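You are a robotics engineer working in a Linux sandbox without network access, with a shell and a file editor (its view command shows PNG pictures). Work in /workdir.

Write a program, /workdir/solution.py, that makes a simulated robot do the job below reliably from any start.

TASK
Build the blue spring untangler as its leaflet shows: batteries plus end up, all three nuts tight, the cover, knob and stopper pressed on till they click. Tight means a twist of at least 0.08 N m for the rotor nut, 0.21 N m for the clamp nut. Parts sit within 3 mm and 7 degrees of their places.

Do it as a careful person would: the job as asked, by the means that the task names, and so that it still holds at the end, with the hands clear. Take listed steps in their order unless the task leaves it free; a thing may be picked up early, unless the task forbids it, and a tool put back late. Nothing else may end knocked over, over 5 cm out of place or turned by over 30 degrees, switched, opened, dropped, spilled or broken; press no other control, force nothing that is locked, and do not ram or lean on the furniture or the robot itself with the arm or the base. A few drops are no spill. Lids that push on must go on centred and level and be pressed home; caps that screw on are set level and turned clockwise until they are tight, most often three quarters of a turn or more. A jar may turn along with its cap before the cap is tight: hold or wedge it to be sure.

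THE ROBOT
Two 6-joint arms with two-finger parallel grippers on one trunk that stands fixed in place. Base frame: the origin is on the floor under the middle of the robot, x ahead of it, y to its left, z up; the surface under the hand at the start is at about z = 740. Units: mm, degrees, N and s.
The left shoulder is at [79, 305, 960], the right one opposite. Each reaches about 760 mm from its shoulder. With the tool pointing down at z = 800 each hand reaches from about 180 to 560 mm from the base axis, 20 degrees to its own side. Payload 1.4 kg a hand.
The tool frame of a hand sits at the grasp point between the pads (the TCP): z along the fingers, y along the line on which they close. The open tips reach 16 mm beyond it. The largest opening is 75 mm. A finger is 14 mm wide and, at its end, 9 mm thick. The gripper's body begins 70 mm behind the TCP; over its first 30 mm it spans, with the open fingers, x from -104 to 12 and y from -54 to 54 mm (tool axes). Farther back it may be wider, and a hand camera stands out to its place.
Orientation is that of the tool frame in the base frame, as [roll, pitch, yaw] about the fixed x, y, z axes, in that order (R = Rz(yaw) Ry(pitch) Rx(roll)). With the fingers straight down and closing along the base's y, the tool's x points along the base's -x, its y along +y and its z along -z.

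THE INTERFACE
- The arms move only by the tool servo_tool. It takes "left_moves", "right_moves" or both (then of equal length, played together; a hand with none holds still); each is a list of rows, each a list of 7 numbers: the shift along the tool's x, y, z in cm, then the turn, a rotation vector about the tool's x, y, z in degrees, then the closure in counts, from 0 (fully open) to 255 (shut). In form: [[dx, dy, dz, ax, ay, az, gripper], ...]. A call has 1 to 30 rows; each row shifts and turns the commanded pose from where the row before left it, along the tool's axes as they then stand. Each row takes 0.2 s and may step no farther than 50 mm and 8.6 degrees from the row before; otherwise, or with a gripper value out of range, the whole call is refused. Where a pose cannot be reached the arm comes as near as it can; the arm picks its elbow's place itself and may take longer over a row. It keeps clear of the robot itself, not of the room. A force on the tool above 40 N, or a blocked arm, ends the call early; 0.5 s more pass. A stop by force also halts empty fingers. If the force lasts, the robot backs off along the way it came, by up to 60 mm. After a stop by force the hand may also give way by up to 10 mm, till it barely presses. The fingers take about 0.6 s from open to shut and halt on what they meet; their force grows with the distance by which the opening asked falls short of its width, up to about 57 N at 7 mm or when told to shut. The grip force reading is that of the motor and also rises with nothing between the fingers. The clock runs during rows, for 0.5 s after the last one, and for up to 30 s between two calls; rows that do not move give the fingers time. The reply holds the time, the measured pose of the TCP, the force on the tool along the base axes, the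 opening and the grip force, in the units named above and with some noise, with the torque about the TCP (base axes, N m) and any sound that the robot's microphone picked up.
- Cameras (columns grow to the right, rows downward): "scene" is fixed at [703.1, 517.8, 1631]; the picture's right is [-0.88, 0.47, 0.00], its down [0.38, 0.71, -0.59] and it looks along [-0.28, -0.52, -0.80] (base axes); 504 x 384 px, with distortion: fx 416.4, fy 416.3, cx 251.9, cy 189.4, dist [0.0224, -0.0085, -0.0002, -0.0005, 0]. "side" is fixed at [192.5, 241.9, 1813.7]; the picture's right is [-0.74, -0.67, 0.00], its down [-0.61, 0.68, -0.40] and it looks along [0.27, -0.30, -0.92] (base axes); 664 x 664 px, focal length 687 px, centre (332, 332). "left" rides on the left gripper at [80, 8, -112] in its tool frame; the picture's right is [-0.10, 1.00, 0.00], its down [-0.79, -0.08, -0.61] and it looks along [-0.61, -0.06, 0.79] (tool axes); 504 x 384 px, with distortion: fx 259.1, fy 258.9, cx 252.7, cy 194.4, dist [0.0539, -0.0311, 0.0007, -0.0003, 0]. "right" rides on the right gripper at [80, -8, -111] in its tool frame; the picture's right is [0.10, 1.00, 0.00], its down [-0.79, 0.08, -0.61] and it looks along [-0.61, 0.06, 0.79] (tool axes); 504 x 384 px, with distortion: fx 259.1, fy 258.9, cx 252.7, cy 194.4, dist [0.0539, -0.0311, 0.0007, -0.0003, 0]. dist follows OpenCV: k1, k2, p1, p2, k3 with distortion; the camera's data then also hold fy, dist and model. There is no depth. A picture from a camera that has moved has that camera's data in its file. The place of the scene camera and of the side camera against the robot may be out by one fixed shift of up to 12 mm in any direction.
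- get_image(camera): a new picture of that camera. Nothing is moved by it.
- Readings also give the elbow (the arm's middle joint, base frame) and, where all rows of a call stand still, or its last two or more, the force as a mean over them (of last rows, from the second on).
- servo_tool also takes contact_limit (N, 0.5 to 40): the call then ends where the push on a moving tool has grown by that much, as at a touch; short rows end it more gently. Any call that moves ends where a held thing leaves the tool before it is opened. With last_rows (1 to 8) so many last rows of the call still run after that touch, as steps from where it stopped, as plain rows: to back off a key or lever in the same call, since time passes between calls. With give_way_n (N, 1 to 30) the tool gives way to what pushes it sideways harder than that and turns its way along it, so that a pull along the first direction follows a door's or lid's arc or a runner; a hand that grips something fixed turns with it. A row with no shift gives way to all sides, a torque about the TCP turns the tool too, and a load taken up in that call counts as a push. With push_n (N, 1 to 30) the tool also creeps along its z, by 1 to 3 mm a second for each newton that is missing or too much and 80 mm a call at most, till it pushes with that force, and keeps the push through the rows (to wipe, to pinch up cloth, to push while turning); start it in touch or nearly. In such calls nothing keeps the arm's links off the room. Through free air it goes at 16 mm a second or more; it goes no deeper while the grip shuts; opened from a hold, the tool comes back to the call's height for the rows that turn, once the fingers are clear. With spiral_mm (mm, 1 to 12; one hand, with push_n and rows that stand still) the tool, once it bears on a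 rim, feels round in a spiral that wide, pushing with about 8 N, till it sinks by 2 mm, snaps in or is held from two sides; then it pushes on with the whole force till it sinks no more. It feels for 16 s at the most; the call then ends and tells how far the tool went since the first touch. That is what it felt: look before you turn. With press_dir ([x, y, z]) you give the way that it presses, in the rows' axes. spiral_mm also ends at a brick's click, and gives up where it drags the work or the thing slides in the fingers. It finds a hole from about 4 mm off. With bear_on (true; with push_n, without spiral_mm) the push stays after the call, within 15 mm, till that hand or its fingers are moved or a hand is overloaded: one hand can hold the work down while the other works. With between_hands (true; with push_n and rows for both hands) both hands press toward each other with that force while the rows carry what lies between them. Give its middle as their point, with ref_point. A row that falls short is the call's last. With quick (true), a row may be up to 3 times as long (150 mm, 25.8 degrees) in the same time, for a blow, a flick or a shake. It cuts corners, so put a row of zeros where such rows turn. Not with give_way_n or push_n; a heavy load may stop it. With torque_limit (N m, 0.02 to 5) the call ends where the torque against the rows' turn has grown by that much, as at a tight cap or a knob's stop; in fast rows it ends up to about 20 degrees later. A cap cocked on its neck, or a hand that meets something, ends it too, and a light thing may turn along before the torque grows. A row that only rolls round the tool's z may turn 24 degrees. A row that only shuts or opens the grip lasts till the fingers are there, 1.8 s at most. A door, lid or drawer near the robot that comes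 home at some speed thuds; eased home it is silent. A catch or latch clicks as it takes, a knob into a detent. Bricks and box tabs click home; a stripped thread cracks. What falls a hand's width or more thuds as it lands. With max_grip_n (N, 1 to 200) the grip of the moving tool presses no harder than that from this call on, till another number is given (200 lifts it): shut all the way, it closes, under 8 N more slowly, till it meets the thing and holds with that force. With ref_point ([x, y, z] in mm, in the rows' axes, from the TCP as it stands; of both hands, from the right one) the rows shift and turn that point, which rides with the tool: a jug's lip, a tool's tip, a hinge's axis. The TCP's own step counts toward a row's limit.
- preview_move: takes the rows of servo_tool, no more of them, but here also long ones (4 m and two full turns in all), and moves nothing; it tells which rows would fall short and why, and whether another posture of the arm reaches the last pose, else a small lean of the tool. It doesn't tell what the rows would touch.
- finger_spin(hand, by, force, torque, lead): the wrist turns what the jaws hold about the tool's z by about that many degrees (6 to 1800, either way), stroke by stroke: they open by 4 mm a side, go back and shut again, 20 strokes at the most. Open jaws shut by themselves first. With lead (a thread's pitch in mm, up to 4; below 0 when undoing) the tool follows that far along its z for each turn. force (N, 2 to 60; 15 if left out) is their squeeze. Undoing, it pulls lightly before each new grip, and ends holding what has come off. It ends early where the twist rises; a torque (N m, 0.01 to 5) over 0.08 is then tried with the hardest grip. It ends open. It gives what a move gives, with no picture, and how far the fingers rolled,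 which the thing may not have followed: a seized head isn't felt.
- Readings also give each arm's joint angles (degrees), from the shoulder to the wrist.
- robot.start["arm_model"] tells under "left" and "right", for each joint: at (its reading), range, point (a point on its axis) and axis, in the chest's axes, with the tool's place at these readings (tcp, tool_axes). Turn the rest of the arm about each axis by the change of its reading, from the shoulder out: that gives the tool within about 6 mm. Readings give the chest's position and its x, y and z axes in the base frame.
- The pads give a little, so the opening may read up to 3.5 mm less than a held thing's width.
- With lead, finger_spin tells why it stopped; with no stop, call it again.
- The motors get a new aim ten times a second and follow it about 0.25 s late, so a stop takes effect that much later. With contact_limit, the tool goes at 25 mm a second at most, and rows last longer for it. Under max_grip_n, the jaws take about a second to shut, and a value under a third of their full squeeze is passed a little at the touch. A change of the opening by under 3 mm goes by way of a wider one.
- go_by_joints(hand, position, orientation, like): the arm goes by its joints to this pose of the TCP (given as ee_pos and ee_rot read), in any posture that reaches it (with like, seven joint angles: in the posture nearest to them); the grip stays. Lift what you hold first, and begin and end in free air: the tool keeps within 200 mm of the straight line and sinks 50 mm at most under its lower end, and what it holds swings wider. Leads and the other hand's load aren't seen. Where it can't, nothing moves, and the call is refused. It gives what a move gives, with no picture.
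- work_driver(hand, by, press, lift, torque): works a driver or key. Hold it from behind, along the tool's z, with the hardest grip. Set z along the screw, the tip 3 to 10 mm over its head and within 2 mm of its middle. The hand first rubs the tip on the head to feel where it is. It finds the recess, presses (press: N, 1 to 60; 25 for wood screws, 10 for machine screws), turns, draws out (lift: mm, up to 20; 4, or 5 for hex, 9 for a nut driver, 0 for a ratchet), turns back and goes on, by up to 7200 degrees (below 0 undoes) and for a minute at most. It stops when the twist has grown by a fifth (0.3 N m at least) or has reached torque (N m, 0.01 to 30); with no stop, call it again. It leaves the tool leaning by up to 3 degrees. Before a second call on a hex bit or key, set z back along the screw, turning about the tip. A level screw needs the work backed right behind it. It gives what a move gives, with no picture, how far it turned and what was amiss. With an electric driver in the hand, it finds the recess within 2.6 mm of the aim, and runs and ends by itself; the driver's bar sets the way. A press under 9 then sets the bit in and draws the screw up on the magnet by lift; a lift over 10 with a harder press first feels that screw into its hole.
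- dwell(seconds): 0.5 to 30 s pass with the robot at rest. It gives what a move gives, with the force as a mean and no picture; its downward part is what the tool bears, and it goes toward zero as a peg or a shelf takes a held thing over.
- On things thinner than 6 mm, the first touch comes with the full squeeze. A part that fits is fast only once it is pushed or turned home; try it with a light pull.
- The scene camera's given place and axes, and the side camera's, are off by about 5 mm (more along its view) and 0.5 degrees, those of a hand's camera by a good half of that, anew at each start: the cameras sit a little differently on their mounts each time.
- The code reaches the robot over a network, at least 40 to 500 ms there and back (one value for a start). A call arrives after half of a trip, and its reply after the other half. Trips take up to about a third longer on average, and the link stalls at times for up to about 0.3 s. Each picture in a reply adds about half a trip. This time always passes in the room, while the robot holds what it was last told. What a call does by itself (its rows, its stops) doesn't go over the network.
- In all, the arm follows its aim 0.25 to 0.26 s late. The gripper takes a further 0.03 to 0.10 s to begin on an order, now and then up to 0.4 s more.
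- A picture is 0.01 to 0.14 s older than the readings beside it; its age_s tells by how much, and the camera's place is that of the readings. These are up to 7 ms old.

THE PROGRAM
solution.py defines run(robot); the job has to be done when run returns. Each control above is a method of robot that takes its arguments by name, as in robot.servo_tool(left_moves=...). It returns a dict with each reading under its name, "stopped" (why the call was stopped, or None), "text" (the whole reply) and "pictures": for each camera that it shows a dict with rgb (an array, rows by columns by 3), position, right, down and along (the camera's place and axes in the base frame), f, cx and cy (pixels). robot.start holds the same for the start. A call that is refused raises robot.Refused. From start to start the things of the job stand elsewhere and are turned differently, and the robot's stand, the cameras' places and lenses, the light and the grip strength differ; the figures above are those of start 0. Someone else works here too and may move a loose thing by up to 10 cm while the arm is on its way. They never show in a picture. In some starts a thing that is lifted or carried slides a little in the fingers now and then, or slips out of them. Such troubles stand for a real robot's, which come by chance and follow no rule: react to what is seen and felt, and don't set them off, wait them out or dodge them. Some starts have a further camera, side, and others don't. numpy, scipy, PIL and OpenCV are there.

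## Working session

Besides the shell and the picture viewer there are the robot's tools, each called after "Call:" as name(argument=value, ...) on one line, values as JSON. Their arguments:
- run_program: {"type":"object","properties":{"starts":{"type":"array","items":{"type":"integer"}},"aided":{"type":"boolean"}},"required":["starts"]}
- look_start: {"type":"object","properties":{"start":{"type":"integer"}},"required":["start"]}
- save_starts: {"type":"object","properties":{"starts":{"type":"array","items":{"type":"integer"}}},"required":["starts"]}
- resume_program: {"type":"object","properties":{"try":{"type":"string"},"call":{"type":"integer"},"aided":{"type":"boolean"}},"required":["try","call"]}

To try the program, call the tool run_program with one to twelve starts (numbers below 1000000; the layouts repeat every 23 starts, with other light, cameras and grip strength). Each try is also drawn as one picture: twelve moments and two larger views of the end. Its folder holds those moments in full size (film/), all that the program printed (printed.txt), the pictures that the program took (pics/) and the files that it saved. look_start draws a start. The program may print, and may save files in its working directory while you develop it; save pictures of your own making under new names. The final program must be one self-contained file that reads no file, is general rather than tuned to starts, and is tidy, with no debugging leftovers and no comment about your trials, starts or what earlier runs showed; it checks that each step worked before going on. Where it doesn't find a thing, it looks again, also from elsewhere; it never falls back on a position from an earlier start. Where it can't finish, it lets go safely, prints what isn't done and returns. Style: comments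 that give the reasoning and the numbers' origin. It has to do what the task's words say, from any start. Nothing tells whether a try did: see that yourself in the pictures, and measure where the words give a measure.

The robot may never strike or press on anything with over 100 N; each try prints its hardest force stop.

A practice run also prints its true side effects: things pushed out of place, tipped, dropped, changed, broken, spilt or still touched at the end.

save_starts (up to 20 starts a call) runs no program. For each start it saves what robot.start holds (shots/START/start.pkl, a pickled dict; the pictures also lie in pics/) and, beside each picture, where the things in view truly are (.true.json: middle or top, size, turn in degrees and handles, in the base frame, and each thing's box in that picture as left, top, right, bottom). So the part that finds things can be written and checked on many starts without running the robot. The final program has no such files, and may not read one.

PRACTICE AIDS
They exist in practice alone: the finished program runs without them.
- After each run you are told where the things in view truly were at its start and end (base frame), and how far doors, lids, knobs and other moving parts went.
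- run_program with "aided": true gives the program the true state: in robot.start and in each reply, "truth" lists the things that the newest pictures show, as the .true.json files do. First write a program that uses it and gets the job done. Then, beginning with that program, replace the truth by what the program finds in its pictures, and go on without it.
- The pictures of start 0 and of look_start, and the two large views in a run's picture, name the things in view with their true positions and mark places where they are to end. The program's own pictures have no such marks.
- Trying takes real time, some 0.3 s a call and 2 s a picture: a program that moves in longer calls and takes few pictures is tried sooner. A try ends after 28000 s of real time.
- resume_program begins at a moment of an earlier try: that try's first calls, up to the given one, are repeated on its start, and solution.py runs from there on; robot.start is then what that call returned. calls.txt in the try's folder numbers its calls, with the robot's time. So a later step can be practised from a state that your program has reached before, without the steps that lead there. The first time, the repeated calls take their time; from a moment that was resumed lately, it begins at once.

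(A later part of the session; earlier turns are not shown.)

```bash
cd /workdir; ls; ls dev runs; cat dev/kin.py
```

```text
basefits.pkl
basefits2.pkl
basefits3.pkl
dev
fitbase.py
fitbase2.py
pics
rp.py
runs
shots
solution.py
start0
t1.py
t2.py
t3.py
t4.py
t5.py
t6.py
v
dev:
dbg.py
ex1.py
ex2.py
ex3.py
kin.py
shape.py
vis.py

runs:
002_start1
004_start0
005_start0
006_start10
006_start14
006_start18
006_start5
007_start0
007_start13
007_start3
import math, time, pickle
import numpy as np, cv2
from scipy.spatial.transform import Rotation as Rot

def unit(v):
    v=np.asarray(v,float); return v/np.linalg.norm(v)
def rotv(v): return cv2.Rodrigues(np.asarray(v,float))[0]
def logr(R): return Rot.from_matrix(R).as_rotvec()
def Rx(d): return rotv([math.radians(d),0,0])
def Ry(d): return rotv([0,math.radians(d),0])
def Rz(d): return rotv([0,0,math.radians(d)])
def pose(R=None,p=(0,0,0)):
    T=np.eye(4); T[:3,3]=p
    if R is not None: T[:3,:3]=R
    return T
def inv(T): return pose(T[:3,:3].T,-T[:3,:3].T@T[:3,3])
DOWN=np.diag([-1.,1,-1])
SH={'left':np.array([60.,300,960]),'right':np.array([60.,-300,960])}
LO=np.array([-148,-88,2,-88,-88,-118.]);HI=np.array([148,118,175,88,88,118.])
def q_of(hand,j):
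    s=1 if hand=='left' else -1
    return np.array([-s*j[0],j[1],j[3],j[4],s*(j[5]-90),s*j[6]],float)
def j_of(hand,q):
    s=1 if hand=='left' else -1
    return [float(x) for x in (-s*q[0],q[1],0,q[2],q[3],90+s*q[4],s*q[5])]
def chain(hand,q):
    T=pose(Rz(q[0]),SH[hand]);F=[T]
    for R,p in ((Ry(q[1]),(20,0,0)),(Ry(q[2]-90),(0,0,264)),(Ry(q[3]-90),(245,0,60)),(Rx(q[4]),(0,0,-74)),(Rz(q[5]),(0,0,0)),(DOWN,(-44,0,-166.3))):
        T=T@pose(R,p);F.append(T)
    return F
def fk(hand,q): return chain(hand,q)[-1]
def ik(hand,T):
    W=T[:3,3]+T[:3,:3]@[-44,0,-166.3]-SH[hand]
    yaw=math.degrees(math.atan2(W[1],W[0]))
    M=Rz(-yaw)@T[:3,:3]@DOWN
    p=math.atan2(M[0,2],M[2,2]);a4=math.degrees(math.asin(-M[1,2]));a5=math.degrees(math.atan2(M[1,0],M[1,1]))
    r=math.hypot(W[0],W[1])-20+74*math.sin(p);z=W[2]+74*math.cos(p)
    L2=math.hypot(245,60);d=math.hypot(r,z)
    c=(d*d-264**2-L2**2)/(2*264*L2)
    if abs(c)>1: return None
    b=math.acos(c)
    sh=math.degrees(math.atan2(r,z)-math.atan2(L2*math.sin(b),264+L2*c))
    el=math.degrees(b)+math.degrees(math.atan2(60,245))
    q=np.array([yaw,sh,el,180+math.degrees(p)-sh-el,a4,a5])
    return q if (q>=LO).all() and (q<=HI).all() else None
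def tool_of(r,hand): return pose(Rot.from_euler('xyz',r[hand+'_ee_rot'],degrees=True).as_matrix(),r[hand+'_ee_pos'])
def cam_of(p): return pose(np.c_[p['right'],p['down'],p['along']],p['position'])
TC={h:pose(np.array([[-.098*s,.9952,0],[-.786,-.077*s,-.6132],[-.6104,-.06*s,.7898]]).T,(79.7,8*s,-111.2)) for h,s in (('left',1),('right',-1))}
for h in TC:
    u,_,v=np.linalg.svd(TC[h][:3,:3]);TC[h][:3,:3]=u@v
def look_pose(hand,target,az,el,dist,roll=0,up=10):
    """tool pose so that the camera sees target from heading az, el deg below horizontal"""
    f=np.array([math.cos(math.radians(az))*math.cos(math.radians(el)),math.sin(math.radians(az))*math.cos(math.radians(el)),-math.sin(math.radians(el))])
    r=np.array([-math.sin(math.radians(az)),math.cos(math.radians(az)),0])
    R=np.c_[r,np.cross(f,r),f]@Rz(roll)@Rx(-up)
    return pose(R,np.array(target)-dist*f)@inv(TC[hand])
def euler(T): return [float(x) for x in Rot.from_matrix(T[:3,:3]).as_euler('xyz',degrees=True)]
```

```bash
cd /workdir; cat dev/vis.py; cat dev/dbg.py; cat dev/shape.py; cat fitbase.py; cat dev/ex3.py
```

```text
# ---------------------------------------------------------------- meshes
def move(T, P):
    return np.asarray(P) @ T[:3, :3].T + T[:3, 3]


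class Mesh:
    """Triangles (for what hides what) and edges (for what shows in a picture)."""

    def __init__(self, *pieces):
        V, F, tone, n = [], [], [], 0
        for v, f, *rest in pieces:
            V.append(v)
            F.append(f + n)
            tone.append(np.full(len(f), rest[0] if rest else 1.0))
            n += len(v)
        self.V, self.F = np.vstack(V), np.vstack(F)
        a, b, c = (self.V[self.F[:, k]] for k in range(3))
        N = np.cross(b - a, c - a)
        area = np.linalg.norm(N, axis=1)
        self.F, self.N = self.F[area > 1e-6], (N / np.maximum(area, 1e-9)[:, None])[area > 1e-6]
        self.tone = np.concatenate(tone)[area > 1e-6]
        sides = {}
        for k, f in enumerate(self.F.tolist()):
            for i, j in ((0, 1), (1, 2), (2, 0)):
                sides.setdefault((min(f[i], f[j]), max(f[i], f[j])), []).append(k)
        E = np.array([e + tuple(fs) for e, fs in sides.items() if len(fs) == 2])
        bend = (self.N[E[:, 2]] * self.N[E[:, 3]]).sum(1)
        self.E, self.crease = E[bend < 0.99995], bend[bend < 0.99995] < 0.6


def loft(rings, closed=True, tube=False):
    """Skin over rings that run anticlockwise, from the bottom up the outside."""
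    m, n = len(rings), len(rings[0])
    F = []
    for i in range(m if tube else m - 1):
        for j in range(n if closed else n - 1):
            a, b, c, d = i * n + j, i * n + (j + 1) % n, (i + 1) % m * n + (j + 1) % n, (i + 1) % m * n + j
            F += [(a, b, c), (a, c, d)]
    if not tube:
        for j in range(1, n - 1):
            F += [(0, j + 1, j), ((m - 1) * n, (m - 1) * n + j, (m - 1) * n + j + 1)]
    elif not closed:
        for i in range(1, m - 1):
            F += [(0, i * n, (i + 1) * n), (n - 1, (i + 2) * n - 1, (i + 1) * n - 1)]
    return np.vstack(rings).astype(float), np.array(F)


def lathe(profile, at=(0, 0), tube=False, n=32, arc=None):
    a = np.radians(np.linspace(*arc, n) if arc else np.arange(n) * 360 / n)
    return loft([np.c_[at[0] + r * np.cos(a), at[1] + r * np.sin(a), np.full(n, z)] for r, z in profile], not arc, tube)


def block(x0, x1, y0, y1, profile, corner=0.0, tube=False):
    """A rectangle swept along a profile of (inset, height), with round corners if asked."""
    rings = []
    for inset, z in profile:
        r = max(corner - inset, 0.05) if corner else 0.0
        ring = []
        for k, (x, y) in enumerate(((x1, y1), (x0, y1), (x0, y0), (x1, y0))):
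            sx, sy = (1, -1, -1, 1)[k], (1, 1, -1, -1)[k]
            for a in np.radians(90 * k + np.linspace(0, 90, 4)) if corner else [0.0]:
                ring.append((x - sx * (inset + r) + r * math.cos(a), y - sy * (inset + r) + r * math.sin(a), z))
        rings.append(np.array(ring))
    return loft(rings, True, tube)


def eased(r, z0, z1, e, sign=-1):
    """Side profile from z0 to z1 whose upper edge is rounded with radius e."""
    return [(r, z0)] + [(r + sign * e * (1 - math.cos(a)), z1 - e + e * math.sin(a)) for a in np.radians([0, 30, 60, 90])]


# ---------------------------------------------------------------- pictures
class View:
    """One picture with its lens; T is the camera's pose."""

    def __init__(self, pic, T=None):
        self.rgb = pic['rgb']
        self.T = cam_of(pic) if T is None else T
        self.f = np.array([pic['f'], pic.get('fy', pic['f'])])
        self.c = np.array([pic['cx'], pic['cy']])
        self.dist = np.array(pic.get('dist', np.zeros(5)), float)
        self.size = np.array(self.rgb.shape[1::-1])
        self.hidden = np.zeros(self.rgb.shape[:2], np.uint8)
        # the root evens out edges in light and shade; hue differences count double
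        root = np.sqrt(cv2.GaussianBlur(self.rgb.astype(np.float32), (0, 0), 0.55) + 8) * 12
        grey = root.mean(2, keepdims=True)
        self.img = grey * 0.7 + (root - grey) * 1.6

    def pixel(self, P):
        """Pixels of points given in the camera's frame."""
        x, y = (P[:, :2] / np.maximum(P[:, 2:], 1.0)).T
        k1, k2, p1, p2, k3 = self.dist
        r = np.minimum(x * x + y * y, 2.0)
        g = 1 + r * (k1 + r * (k2 + r * k3))
        return np.c_[x * g + 2 * p1 * x * y + p2 * (r + 2 * x * x), y * g + p1 * (r + 2 * y * y) + 2 * p2 * x * y] * self.f + self.c

    def rays(self, uv):
        """Directions in the camera's frame through pixels."""
        uv = np.atleast_2d(uv).astype(float)
        d = np.c_[(uv - self.c) / self.f, np.ones(len(uv))]
        for _ in range(4):
            d[:, :2] += (uv - self.pixel(d * 100)) / self.f
        return d

    def on_plane(self, uv, z):
        d = self.rays(uv) @ self.T[:3, :3].T
        return self.T[:3, 3] + d * ((z - self.T[2, 3]) / np.minimum(d[:, 2], -1e-3))[:, None]

    def sample(self, img, uv):
        uv = uv.astype(np.float32)
        return cv2.remap(img, uv[..., 0], uv[..., 1], cv2.INTER_LINEAR, borderMode=cv2.BORDER_REPLICATE)

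    def free(self, uv):
        ok = ((uv > 2) & (uv < self.size - 3)).all(1)
        ij = np.clip(uv + 0.5, 0, self.size - 1).astype(int)
        return ok & (self.hidden[ij[:, 1], ij[:, 0]] == 0)

    def paint(self, mesh, T, mask=None, value=1):
        """Fill the mesh's outline; T is its pose in the camera's frame."""
        mask = np.zeros_like(self.hidden) if mask is None else mask
        V = move(T, mesh.V)
        uv = np.clip(self.pixel(V) * 16, -3e4, 3e4).round().astype(np.int32)
        front = ((mesh.N @ T[:3, :3].T) * V[mesh.F[:, 0]]).sum(1) < 0
        for f in mesh.F[front & (V[mesh.F, 2] > 15).all(1)]:
            cv2.fillConvexPoly(mask, uv[f], value, 8, 4)
        return mask


def cast(P, mesh, T):
    """For rays through the points P (camera frame): the first face met (-1: none) and how far along (1: at P)."""
    tri = move(T, mesh.V)[mesh.F]
    N = mesh.N @ T[:3, :3].T
    d = (N * tri[:, 0]).sum(1)
    use = np.flatnonzero((d < 0) & (tri[:, :, 2] > 5).all(1))
    if len(P) and len(use):
        uv, at = tri[use, :, :2] / tri[use, :, 2:], P[:, :2] / P[:, 2:]
        use = use[(uv.max(1) > at.min(0)).all(1) & (uv.min(1) < at.max(0)).all(1)]
    face, far = np.full(len(P), -1), np.full(len(P), np.inf)
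    if len(P) and len(use):
        tri, Q = tri[use], P.astype(np.float32)
        hit = Q @ np.cross(tri[:, 0], tri[:, 1]).T.astype(np.float32) <= 0
        hit &= Q @ np.cross(tri[:, 1], tri[:, 2]).T.astype(np.float32) <= 0
        hit &= Q @ np.cross(tri[:, 2], tri[:, 0]).T.astype(np.float32) <= 0
        i, k = np.nonzero(hit)
        t = d[use[k]] / np.minimum((P[i] * N[use[k]]).sum(1), -1e-9)
        order = np.argsort(-t)
        face[i[order]], far[i[order]] = use[k[order]], t[order]
    return face, far


class Edges:
    """The points on a mesh's edges that the camera sees, with the brighter side where that is known."""

    def __init__(self, view, mesh, T, others=(), step=3.0, shade=True):
        eye = inv(T)[:3, 3]
        front = (mesh.N * (eye - mesh.V[mesh.F[:, 0]])).sum(1) > 0
        fa, fb = front[mesh.E[:, 2]], front[mesh.E[:, 3]]
        use = np.flatnonzero((fa != fb) | (fa & fb & mesh.crease))
        A, B = (move(T, mesh.V[mesh.E[use, k]]) for k in (0, 1))
        length = np.minimum(np.linalg.norm(view.pixel(A) - view.pixel(B), axis=1), 600) * (np.minimum(A[:, 2], B[:, 2]) > 20)
        total = np.cumsum(length)
        s = np.arange(step / 2, total[-1] if len(total) else 0, step)
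        k = np.searchsorted(total, s)
        t = (1 - (total[k] - s) / length[k])[:, None]
        C = A[k] * (1 - t) + B[k] * t
        ok = view.free(view.pixel(C))
        scene = ((mesh, T),) + tuple(others)
        for m, X in scene:
            ok[ok] = (1 - cast(C[ok], m, X)[1]) * np.linalg.norm(C[ok], axis=1) < 0.6
        self.ends, self.t, C, D = mesh.E[use[k[ok]], :2], t[ok], C[ok], (B - A)[k[ok]]
        self.P, self.D = move(inv(T), C), D @ T[:3, :3] / np.linalg.norm(D, axis=1, keepdims=True)
        self.sign, self.weight, self.n = np.zeros(len(C)), np.ones(len(C)), len(C)
        if shade and self.n:
            # light comes from above: a level face is about twice as bright as an upright one of the same stuff
            uv, n, _ = self.frame(view, T)
            rays = view.rays(np.vstack([uv + 0.7 * n, uv - 0.7 * n])) * 100
            near, light, slope, owner = np.full(len(rays), np.inf), np.zeros(len(rays)), np.zeros(len(rays)), np.full(len(rays), -1)
            for i, (m, X) in enumerate(scene):
                face, far = cast(rays, m, X)
                new = far < near
                near[new], owner[new] = far[new], i
                slope[new] = m.N[face[new]] @ X[:3, :3].T @ view.T[2, :3]
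                light[new] = m.tone[face[new]] * (0.5 + 0.5 * np.clip(slope[new], -0.4, 1))
            (a, b), (sa, sb), (oa, ob) = light.reshape(2, -1), slope.reshape(2, -1), owner.reshape(2, -1)
            inner = (oa == 0) & (ob == 0) & (a > 0) & (b > 0)
            clear = np.abs(a - b) > 0.2 * np.maximum(a, b)
            self.sign = np.sign(a - b) * (inner & clear)
            self.weight[inner & ~clear] = np.where(np.maximum(sa, sb) > 0.9, 0.0, 0.3)[inner & ~clear]
            self.weight[(oa == 0) & (ob == 0) & (a * b == 0)] = 0.6
            for name in ('ends', 't', 'P', 'D', 'sign'):
                setattr(self, name, getattr(self, name)[self.weight > 0])
            self.weight = self.weight[self.weight > 0]
            self.n = len(self.P)

    def frame(self, view, T):
        """Pixels, the edges' normals in the picture, and the shift along them per mm of the mesh's axes."""
        C = move(T, self.P)
        uv = view.pixel(C)
        G = np.stack([view.pixel(C + 0.1 * e) - uv for e in T[:3, :3].T], 2) * 10
        t = np.einsum('nij,nj->ni', G, self.D)
        t /= np.linalg.norm(t, axis=1, keepdims=True) + 1e-9
        n = np.c_[-t[:, 1], t[:, 0]]
        return uv, n, np.einsum('ni,nij->nj', n, G)

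    def peaks(self, view, uv, n, reach):
        """Along each normal: the offsets (px) of the sharpest changes of colour, and their strengths."""
        s = np.arange(-reach - 1, reach + 1.01, 0.5)
        line = uv[:, None] + s[None, :, None] * n[:, None]
        t = np.c_[n[:, 1], -n[:, 0]][:, None]
        prof = sum(view.sample(view.img, line + k * t) for k in (-1.2, 0, 1.2)) / 3
        step = prof[:, 2:] - prof[:, :-2]
        g = np.linalg.norm(step, axis=2) * (step.sum(2) * self.sign[:, None] >= 0)
        a, b, c = g[:, :-2], g[:, 1:-1], g[:, 2:]
        peak = (b > a) & (b >= c)
        return s[2:-2] + 0.25 * (a - c) / np.minimum(a - 2 * b + c, -1e-6) * peak, b * peak


def twist(x):
    return pose(rotv(x[3:]), x[:3])


def untwist(T):
    return np.r_[T[:3, 3], logr(T[:3, :3])]


def fit_pose(view, mesh, T, prior, others=(), start=None, sigmas=(3, 2, 1.2, 0.7), step=3.0):
    """Pose of the mesh in the camera's frame that lays its edges on the picture's.

    T is the expected pose and prior its information matrix (mesh axes, mm and rad).
    Returns the pose, the information that the picture gave, and the share of edge points that found an edge.
    """
    X = T if start is None else start
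    H, share = np.zeros((6, 6)), 0.0
    for i, sigma in enumerate(sigmas):
        if i % 2 == 0:
            edges = Edges(view, mesh, X, others, step)
        if edges.n < 8:
            return X, np.zeros((6, 6)), 0.0
        uv, n, G = edges.frame(view, X)
        where, power = edges.peaks(view, uv, n, math.ceil(2.5 * sigma))
        like = power ** 2 / (power ** 2 + 25) * np.sqrt(power / 10)
        J = np.c_[G, np.cross(edges.P, G)]
        gap = untwist(inv(T) @ X)
        x = np.zeros(6)
        for k in range(5):
            e = where - (J @ x)[:, None]
            w = like * np.exp(-0.5 * (e / (sigma * (1 - 0.08 * k))) ** 2)
            mass = w.sum(1)
            r = (w * e).sum(1) / (mass + 1e-9)
            # neighbouring points err together, hence one pixel for each and not the 0.3 px that they scatter
            weight = mass / (mass + 0.3) * edges.weight * step / 3 / max(sigma, 1.0)
            H = J.T @ (J * weight[:, None])
            x += np.linalg.solve(H + prior + 1e-6 * np.eye(6), J.T @ (weight * r) - prior @ (gap + x))
        X = X @ twist(x)
        share = float(np.average(((power > 2.5) & (np.abs(e) < 0.9)).any(1), weights=edges.weight))
    return X, H, share


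def best_shift(view, mesh, T, reach, others=(), step=4.0):
    """Turn the camera (up to reach px) so that most of the mesh's edges lie on edges of their direction."""
    edges = Edges(view, mesh, T, others, step, shade=False)
    if edges.n < 8:
        return T, 0.0
    if not hasattr(view, 'steep'):
        soft = cv2.GaussianBlur(view.img, (0, 0), 0.8)
        gx, gy = cv2.Sobel(soft, -1, 1, 0, scale=0.125), cv2.Sobel(soft, -1, 0, 1, scale=0.125)
        g = [np.linalg.norm(gx * math.cos(a) + gy * math.sin(a), axis=2) for a in np.arange(8) * math.pi / 8]
        g = [np.maximum(g[k] - g[(k + 4) % 8], 0) for k in range(8)]
        view.steep = np.array([cv2.GaussianBlur(x / (x + 4) * (view.hidden == 0), (0, 0), 1.0) for x in g], np.float32)
    uv, n, _ = edges.frame(view, T)
    bins = np.round(np.arctan2(n[:, 1], n[:, 0]) / (math.pi / 8)).astype(int) % 8
    padded = np.pad(view.steep, ((0, 0), (reach, reach), (reach, reach)))
    score = np.zeros((2 * reach + 1,) * 2, np.float32)
    for k, (u, v) in zip(bins, uv.round().astype(int)):
        score += padded[k, v:v + 2 * reach + 1, u:u + 2 * reach + 1]
    v, u = np.unravel_index(np.argmax(score), score.shape)
    a, b = (unit(r) for r in view.rays([uv.mean(0), uv.mean(0) + (u - reach, v - reach)]))
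    return pose(rotv(np.cross(a, b))) @ T, float(score.max() / edges.n)


def spread(mm, deg):
    """Information matrix of independent errors."""
    return np.diag(1 / np.r_[np.ones(3) * mm, np.radians(np.ones(3) * deg)] ** 2)
def draw(view,items,k=3,crop=None,gamma=.75,others=()):
    im=cv2.resize((255*(view.rgb/255.)**gamma).astype('uint8'),None,fx=k,fy=k,interpolation=cv2.INTER_CUBIC)[...,::-1].copy()
    for i,(m,T) in enumerate(items):
        e=Edges(view,m,T,tuple(items[:i])+tuple(items[i+1:])+tuple(others),step=2.)
        for (u,v),oo in zip(view.pixel(move(T,e.P)),e.sign==0): cv2.circle(im,(int(((u+.5)*k-.5)*16),int(((v+.5)*k-.5)*16)),10 if k<5 else 16,(0,255,0) if oo else (0,0,255),-1,cv2.LINE_AA,4)
    if crop is not None:
        x0,y0,x1,y1=[int(c*k) for c in crop];im=cv2.copyMakeBorder(im,2000,2000,2000,2000,0)[y0+2000:y0+2000+int((crop[3]-crop[1])*k+.5),x0+2000:x0+2000+int((crop[2]-crop[0])*k+.5)]
    return np.ascontiguousarray(im[::-1,::-1])
def sheet(ims,n,f):
    h=max(i.shape[0] for i in ims);w=max(i.shape[1] for i in ims)
    ims=[cv2.copyMakeBorder(i,0,h-i.shape[0],0,w-i.shape[1],0) for i in ims]
    ims+=[ims[0]*0]*(-len(ims)%n)
    cv2.imwrite(f,np.vstack([np.hstack(ims[i:i+n]) for i in range(0,len(ims),n)]))
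np.set_printoptions(precision=2,suppress=True,linewidth=170)
def shape_fit(make,p,items,free,sig=(1.5,1.2,1,.8,.7,.7),prior=2.,verbose=True,step=2.):
    """items: dicts view,T,T0,prior,others.  Joint GN over shape params with poses eliminated."""
    p=dict(p);p0=dict(p)
    for s in sig:
        M=make(p);dV=np.stack([(make({**p,k:p[k]+.02}).V-M.V)/.02 for k in free],2);M=make(p)
        A=np.eye(len(free))/prior**2;b=-np.array([p[k]-p0[k] for k in free])/prior**2;shs=[];rs=[]
        for it in items:
            v=it['view'];X,_,sh=fit_pose(v,M,it['T0'],it['prior'],it.get('others',()),start=it['T'],sigmas=(s,),step=step);it['T']=X;it['share']=sh;shs.append(sh)
            E=Edges(v,M,X,it.get('others',()),step)
            if E.n<8: continue
            e,t,P=E.ends,E.t,E.P;dP=dV[e[:,0]]*(1-t[:,:,None])+dV[e[:,1]]*t[:,:,None]
            uv,n,G=E.frame(v,X);where,power=E.peaks(v,uv,n,math.ceil(2.5*s))
            w=power**2/(power**2+25)*np.sqrt(power/10)*np.exp(-.5*(where/s)**2);m=w.sum(1);r=(w*where).sum(1)/(m+1e-9);W=m/(m+.3)*E.weight
            J=np.c_[G,np.cross(P,G)];Js=np.einsum('ni,nik->nk',G,dP);rs.append((W*r*r).sum()/W.sum())
            Hp=np.linalg.inv(J.T@(J*W[:,None])+it['prior']);C=Js.T@(J*W[:,None])
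            A+=Js.T@(Js*W[:,None])-C@Hp@C.T;b+=Js.T@(W*r)-C@Hp@(J.T@(W*r)-it['prior']@untwist(inv(it['T0'])@X))
        d=np.linalg.solve(A+np.eye(len(A))*5,b);d*=min(1,1/np.abs(d).max())
        for k,x in zip(free,d): p[k]+=float(x)
        if verbose: print(s,round(np.mean(shs),3),round(np.sqrt(np.mean(rs)),3),round(np.abs(d).max(),2))
    return p
for f in ('kin','vis','dbg'): exec(open(f'dev/{f}.py').read())
P0=dict(px0=-118,px1=44,py0=-65,py1=130,pz=8,pe=1.,hx0=-60,hx1=36,hy0=-57.5,hy1=57.5,hz=52,he=3.,kx0=-105,kx1=-59,ky0=71,ky1=117,kz=23,ke=2.,kx=-82,ky=94,kr=2.5,kt=33,
 bx=4.3,by=102,ba=33,bb=16.5,bz=40,bw=2.5,oa=36.5,ob=20,oz=31,cx=-91.4,ca=23.6,cb=26.2,cz=11,cw=2,sx=-49.4,sa=7.7,sb=11.4,sz=58.7,sw=2.5,post=45.7,postr=4,postz=140.6,thr=120,shz=82,shr=3,sqa=5,sqb=5,sqz=69,ri=27.7,ro=31,rz=58,ra=140,ch=1.)
def base_mesh(p):
    globals().update(p)
    frame=lambda x,a,b,z0,z1,w,y=0:block(x-a,x+a,y-b,y+b,[(0,z0),(0,z1),(w-ch,z1),(w,z1-ch),(w,z0)],tube=True)
    pcs=[block(px0,px1,py0,py1,eased(0,0,pz,pe,1),pe),block(hx0,hx1,hy0,hy1,eased(0,pz,hz,he,1),he),block(kx0,kx1,ky0,ky1,eased(0,pz,kz,ke,1),ke),
      (*lathe([(kr,kz),(kr,kt-.7),(kr-.7,kt)],(kx,ky),n=12),0),block(bx-oa,bx+oa,by-ob,by+ob,[(0,pz),(0,oz),(ob-bb,oz),(ob-bb,pz)],tube=True),
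      (*frame(bx,ba,bb,pz,bz,bw,by),.35),(*block(bx-1.5,bx+1.5,by-bb+bw,by+bb-bw,[(0,pz),(0,bz-.5)]),.35),frame(cx,ca,cb,pz,cz,cw),frame(sx,sa,sb,hz,sz,sw),
      *[(*lathe([(postr,hz),(postr,postz-1),(postr-1,postz)],(0,s*post),n=16),0) for s in (1,-1)],(*lathe([(shr,sqz),(shr,shz-.8),(shr-.8,shz)],n=12),0),(*block(-sqa,sqa,-sqb,sqb,[(0,hz),(0,sqz-1),(1,sqz)]),0),
      lathe([(ro,hz),(ro,rz),(ri+ch,rz),(ri,rz-ch),(ri,hz)],tube=True,arc=(-ra,ra),n=28)]
    return Mesh(*pcs)
def hand_mask(v,h,w=75):
    poly=np.array([(186,153),(196,160),(190,215),(182,274),(252,274),(252,288),(308,290),(310,165),(322,160),(345,200),(436,283),(385,350),(385,384),(95,384),(95,350),(52,290),(62,268),(140,205)],float)
    if h=='left': poly[:,0]=509-poly[:,0]
    cv2.fillPoly(v.hidden,[poly.astype(np.int32)],1);v.hidden=cv2.dilate(v.hidden,np.ones((9,9)))
def blue_centre(v):
    hsv=cv2.cvtColor(v.rgb,cv2.COLOR_RGB2HSV)
    m=((hsv[...,0]>95)&(hsv[...,0]<112)&(hsv[...,1]>70)).astype(np.uint8)
    m=cv2.morphologyEx(m,cv2.MORPH_OPEN,np.ones((5,5)))
    n,l,st,c=cv2.connectedComponentsWithStats(m);return v.on_plane(c[1+np.argmax(st[1:,4])],770)[0]
def find_base(st,M):
    v=View(st['pictures']['scene']);c=blue_centre(v);best=None
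    for yaw in (-16,-8,0,8,16):
        B=pose(Rz(yaw),np.r_[c[:2],740]-Rz(yaw)@[-33,28,0]);T,sc=best_shift(v,M,inv(v.T)@B,10,step=2.)
        T,H,sh=fit_pose(v,M,inv(v.T)@B,spread((30,30,5),(.5,.5,8)),start=T,sigmas=(2,1.2,1,.7),step=2.)
        if best is None or sh>best[0]: best=(sh,v.T@T)
    B=best[1];return pose(Rz(math.degrees(math.atan2(B[1,0],B[0,0]))),(*B[:2,3],740)),best[0]
if __name__=='__main__':
    M=base_mesh(P0);data=[];ims=[]
    runs=[(0,pickle.load(open('shots/0/start.pkl','rb')),[('right','base',a,b['pictures']['right']) for a,b in pickle.load(open('runs/005_start0/log.pkl','rb'))[:9]])]
    runs+=[(s,*pickle.load(open(f'runs/006_start{s}/log.pkl','rb'))[:2]) for s in (18,5,14,10)]
    for s,st,LOG in runs:
        B,sh=find_base(st,M);print(s,B[:3,3],np.degrees(logr(B[:3,:3])),sh)
        for i,(h,tag,r,p) in enumerate(LOG):
            if tag!='base': continue
            v=View(p);hand_mask(v,h);T0=inv(v.T)@B;best=None
            for roll in (-4,0,4):
                T,sc=best_shift(v,M,pose(Rz(roll))@T0,75)
                T,H,sh=fit_pose(v,M,T,spread(30,8),sigmas=(4,3,2,1.5,1,.7))
                if best is None or sh>best[0]: best=(sh,T)
            sh,T=best;C=B@inv(T);tr,rd=C@inv(TC[h]),v.T@inv(TC[h]);q=ik(h,rd);qt=ik(h,tr)
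            print(s,i,h[0],round(sh,2),(tr-rd)[:3,3].round(1),np.degrees(logr(tr[:3,:3]@rd[:3,:3].T)).round(1),None if q is None else q.round(),None if q is None or qt is None else (qt-q).round(1),'mv',np.linalg.norm((rd-tool_of(r,h))[:3,3]).round(1))
            data.append((s,i,h,r,p,B,T,sh));ims.append(draw(v,[(M,T)],2,(60,0,460,280)))
    pickle.dump(data,open('basefits.pkl','wb'));sheet(ims[0:9:2]+ims[10::14],3,'v/a.png')
LOG=[];FR=[]
def run(robot):
    cmd={}
    def keep(r): return {k:v for k,v in r.items() if k not in('text','truth','pictures')}
    def go(h,T):
        q=ik(h,T)
        r=robot.go_by_joints(hand=h,position=[float(x) for x in T[:3,3]],orientation=euler(T),like=j_of(h,q));cmd[h]=T;FR.append((h,'go',q,keep(r)));return r
    def path(h,qs,tag,g=0,**kw):
        rows=[]
        for q in qs:
            T=fk(h,q);D=inv(cmd[h])@T;rows.append([*(D[:3,3]/10).tolist(),*np.degrees(logr(D[:3,:3])).tolist(),g]);cmd[h]=T
        r=robot.servo_tool(**{h+'_moves':rows},**kw);FR.append((h,tag,np.array(qs),keep(r)));return r
    def snap(h,tag):
        r=robot.get_image(camera=h);LOG.append((h,tag,FR[-1][3],r['pictures'][h],len(FR)))
    p=robot.start['pictures']['scene']
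    hsv=cv2.cvtColor(p['rgb'],cv2.COLOR_RGB2HSV)
    m=((hsv[...,0]>95)&(hsv[...,0]<112)&(hsv[...,1]>70)).astype(np.uint8)
    m=cv2.morphologyEx(m,cv2.MORPH_OPEN,np.ones((5,5)))
    n,l,st,c=cv2.connectedComponentsWithStats(m);u,v=c[1+np.argmax(st[1:,4])]
    r=cam_of(p)[:3,:3]@[(u-p['cx'])/p['f'],(v-p['cy'])/p['f'],1];B=p['position']+r*(765-p['position'][2])/r[2]
    h='left' if B[1]>0 else 'right';o='right' if h=='left' else 'left';s=1 if h=='left' else -1
    go(o,fk(o,[-45*s,-10,100,60,0,0]))
    a0=math.degrees(math.atan2(B[1]-SH[h][1],B[0]-SH[h][0]))
    T=look_pose(h,B+[0,0,15],a0,42,290,0,12);q0=ik(h,T);print(q0)
    go(h,T)
    for k in range(3): snap(h,'ring')
    q=q0.copy()
    # all joints together: out, then small steps on, then small steps back
    for sg in (np.array([1,1,-1,1,1,1.]),np.array([-1,-1,-1,-1,1,-1.])):
        for d,n in ((-3,3),(0,1),(3,3),(0,1),(0,5),(.3,1),(.3,1),(-.3,1),(-.3,1),(-.3,1),(-.3,1),(-.3,1),(-.3,1),(-.3,1),(-.3,1),(-.3,1),(-.3,1),(3,10),(-3,10),(2.4,3)):
            path(h,[q+sg*d*(k+1)/n for k in range(n)],'step');q=q+sg*d
            if d!=0 and (abs(d)>1 or len(FR)%2): snap(h,'step')
    # decaying shake
    for amp,n,per in ((1.2,14,2),(1.2,14,4),(1.5,28,4),(.8,14,4)):
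        for d in (2,-2):
            q=q+d*np.array([1,1,-1,1,1,1.]);sg=np.array([1,1,-1,1,1,1.])
            path(h,[q-sg*d/2,q]+[q+sg*amp*(1-k/n)*(1 if (k%per)<per/2 else -1) for k in range(n-1)]+[q],f'shake{amp},{n},{per}');snap(h,'shake')
    # the hands seen by each other
    go(h,fk(h,[45*s,-10,100,60,0,0]))
    for a,b,sa in ((o,h,-s),(h,o,s)):
        c=np.array([360,30*sa,960.])
        for k,(yaw,tilt) in enumerate(((0,0),(-60*sa,0),(-130*sa,0),(-50*sa,50))):
            Ta=pose(Rz(yaw)@Ry(-tilt)@DOWN,c)
            if ik(a,Ta) is None: print('no',yaw);continue
            try:
                go(a,Ta)
                for az,el,dist in ((50*sa,5,300),(70*sa,25,300))[:1+(k<2)]:
                    Tb=look_pose(b,c+[0,0,50],az,el,dist,0,18)
                    if ik(b,Tb) is None: print('nob',az);continue
                    go(b,Tb);snap(b,'hand')
            except robot.Refused as e: print(e)
        go(b,fk(b,[-45*sa,-10,100,60,0,0]));go(a,fk(a,[45*sa,-10,100,60,0,0]))
    pickle.dump((robot.start,LOG,FR),open('log.pkl','wb'))
```

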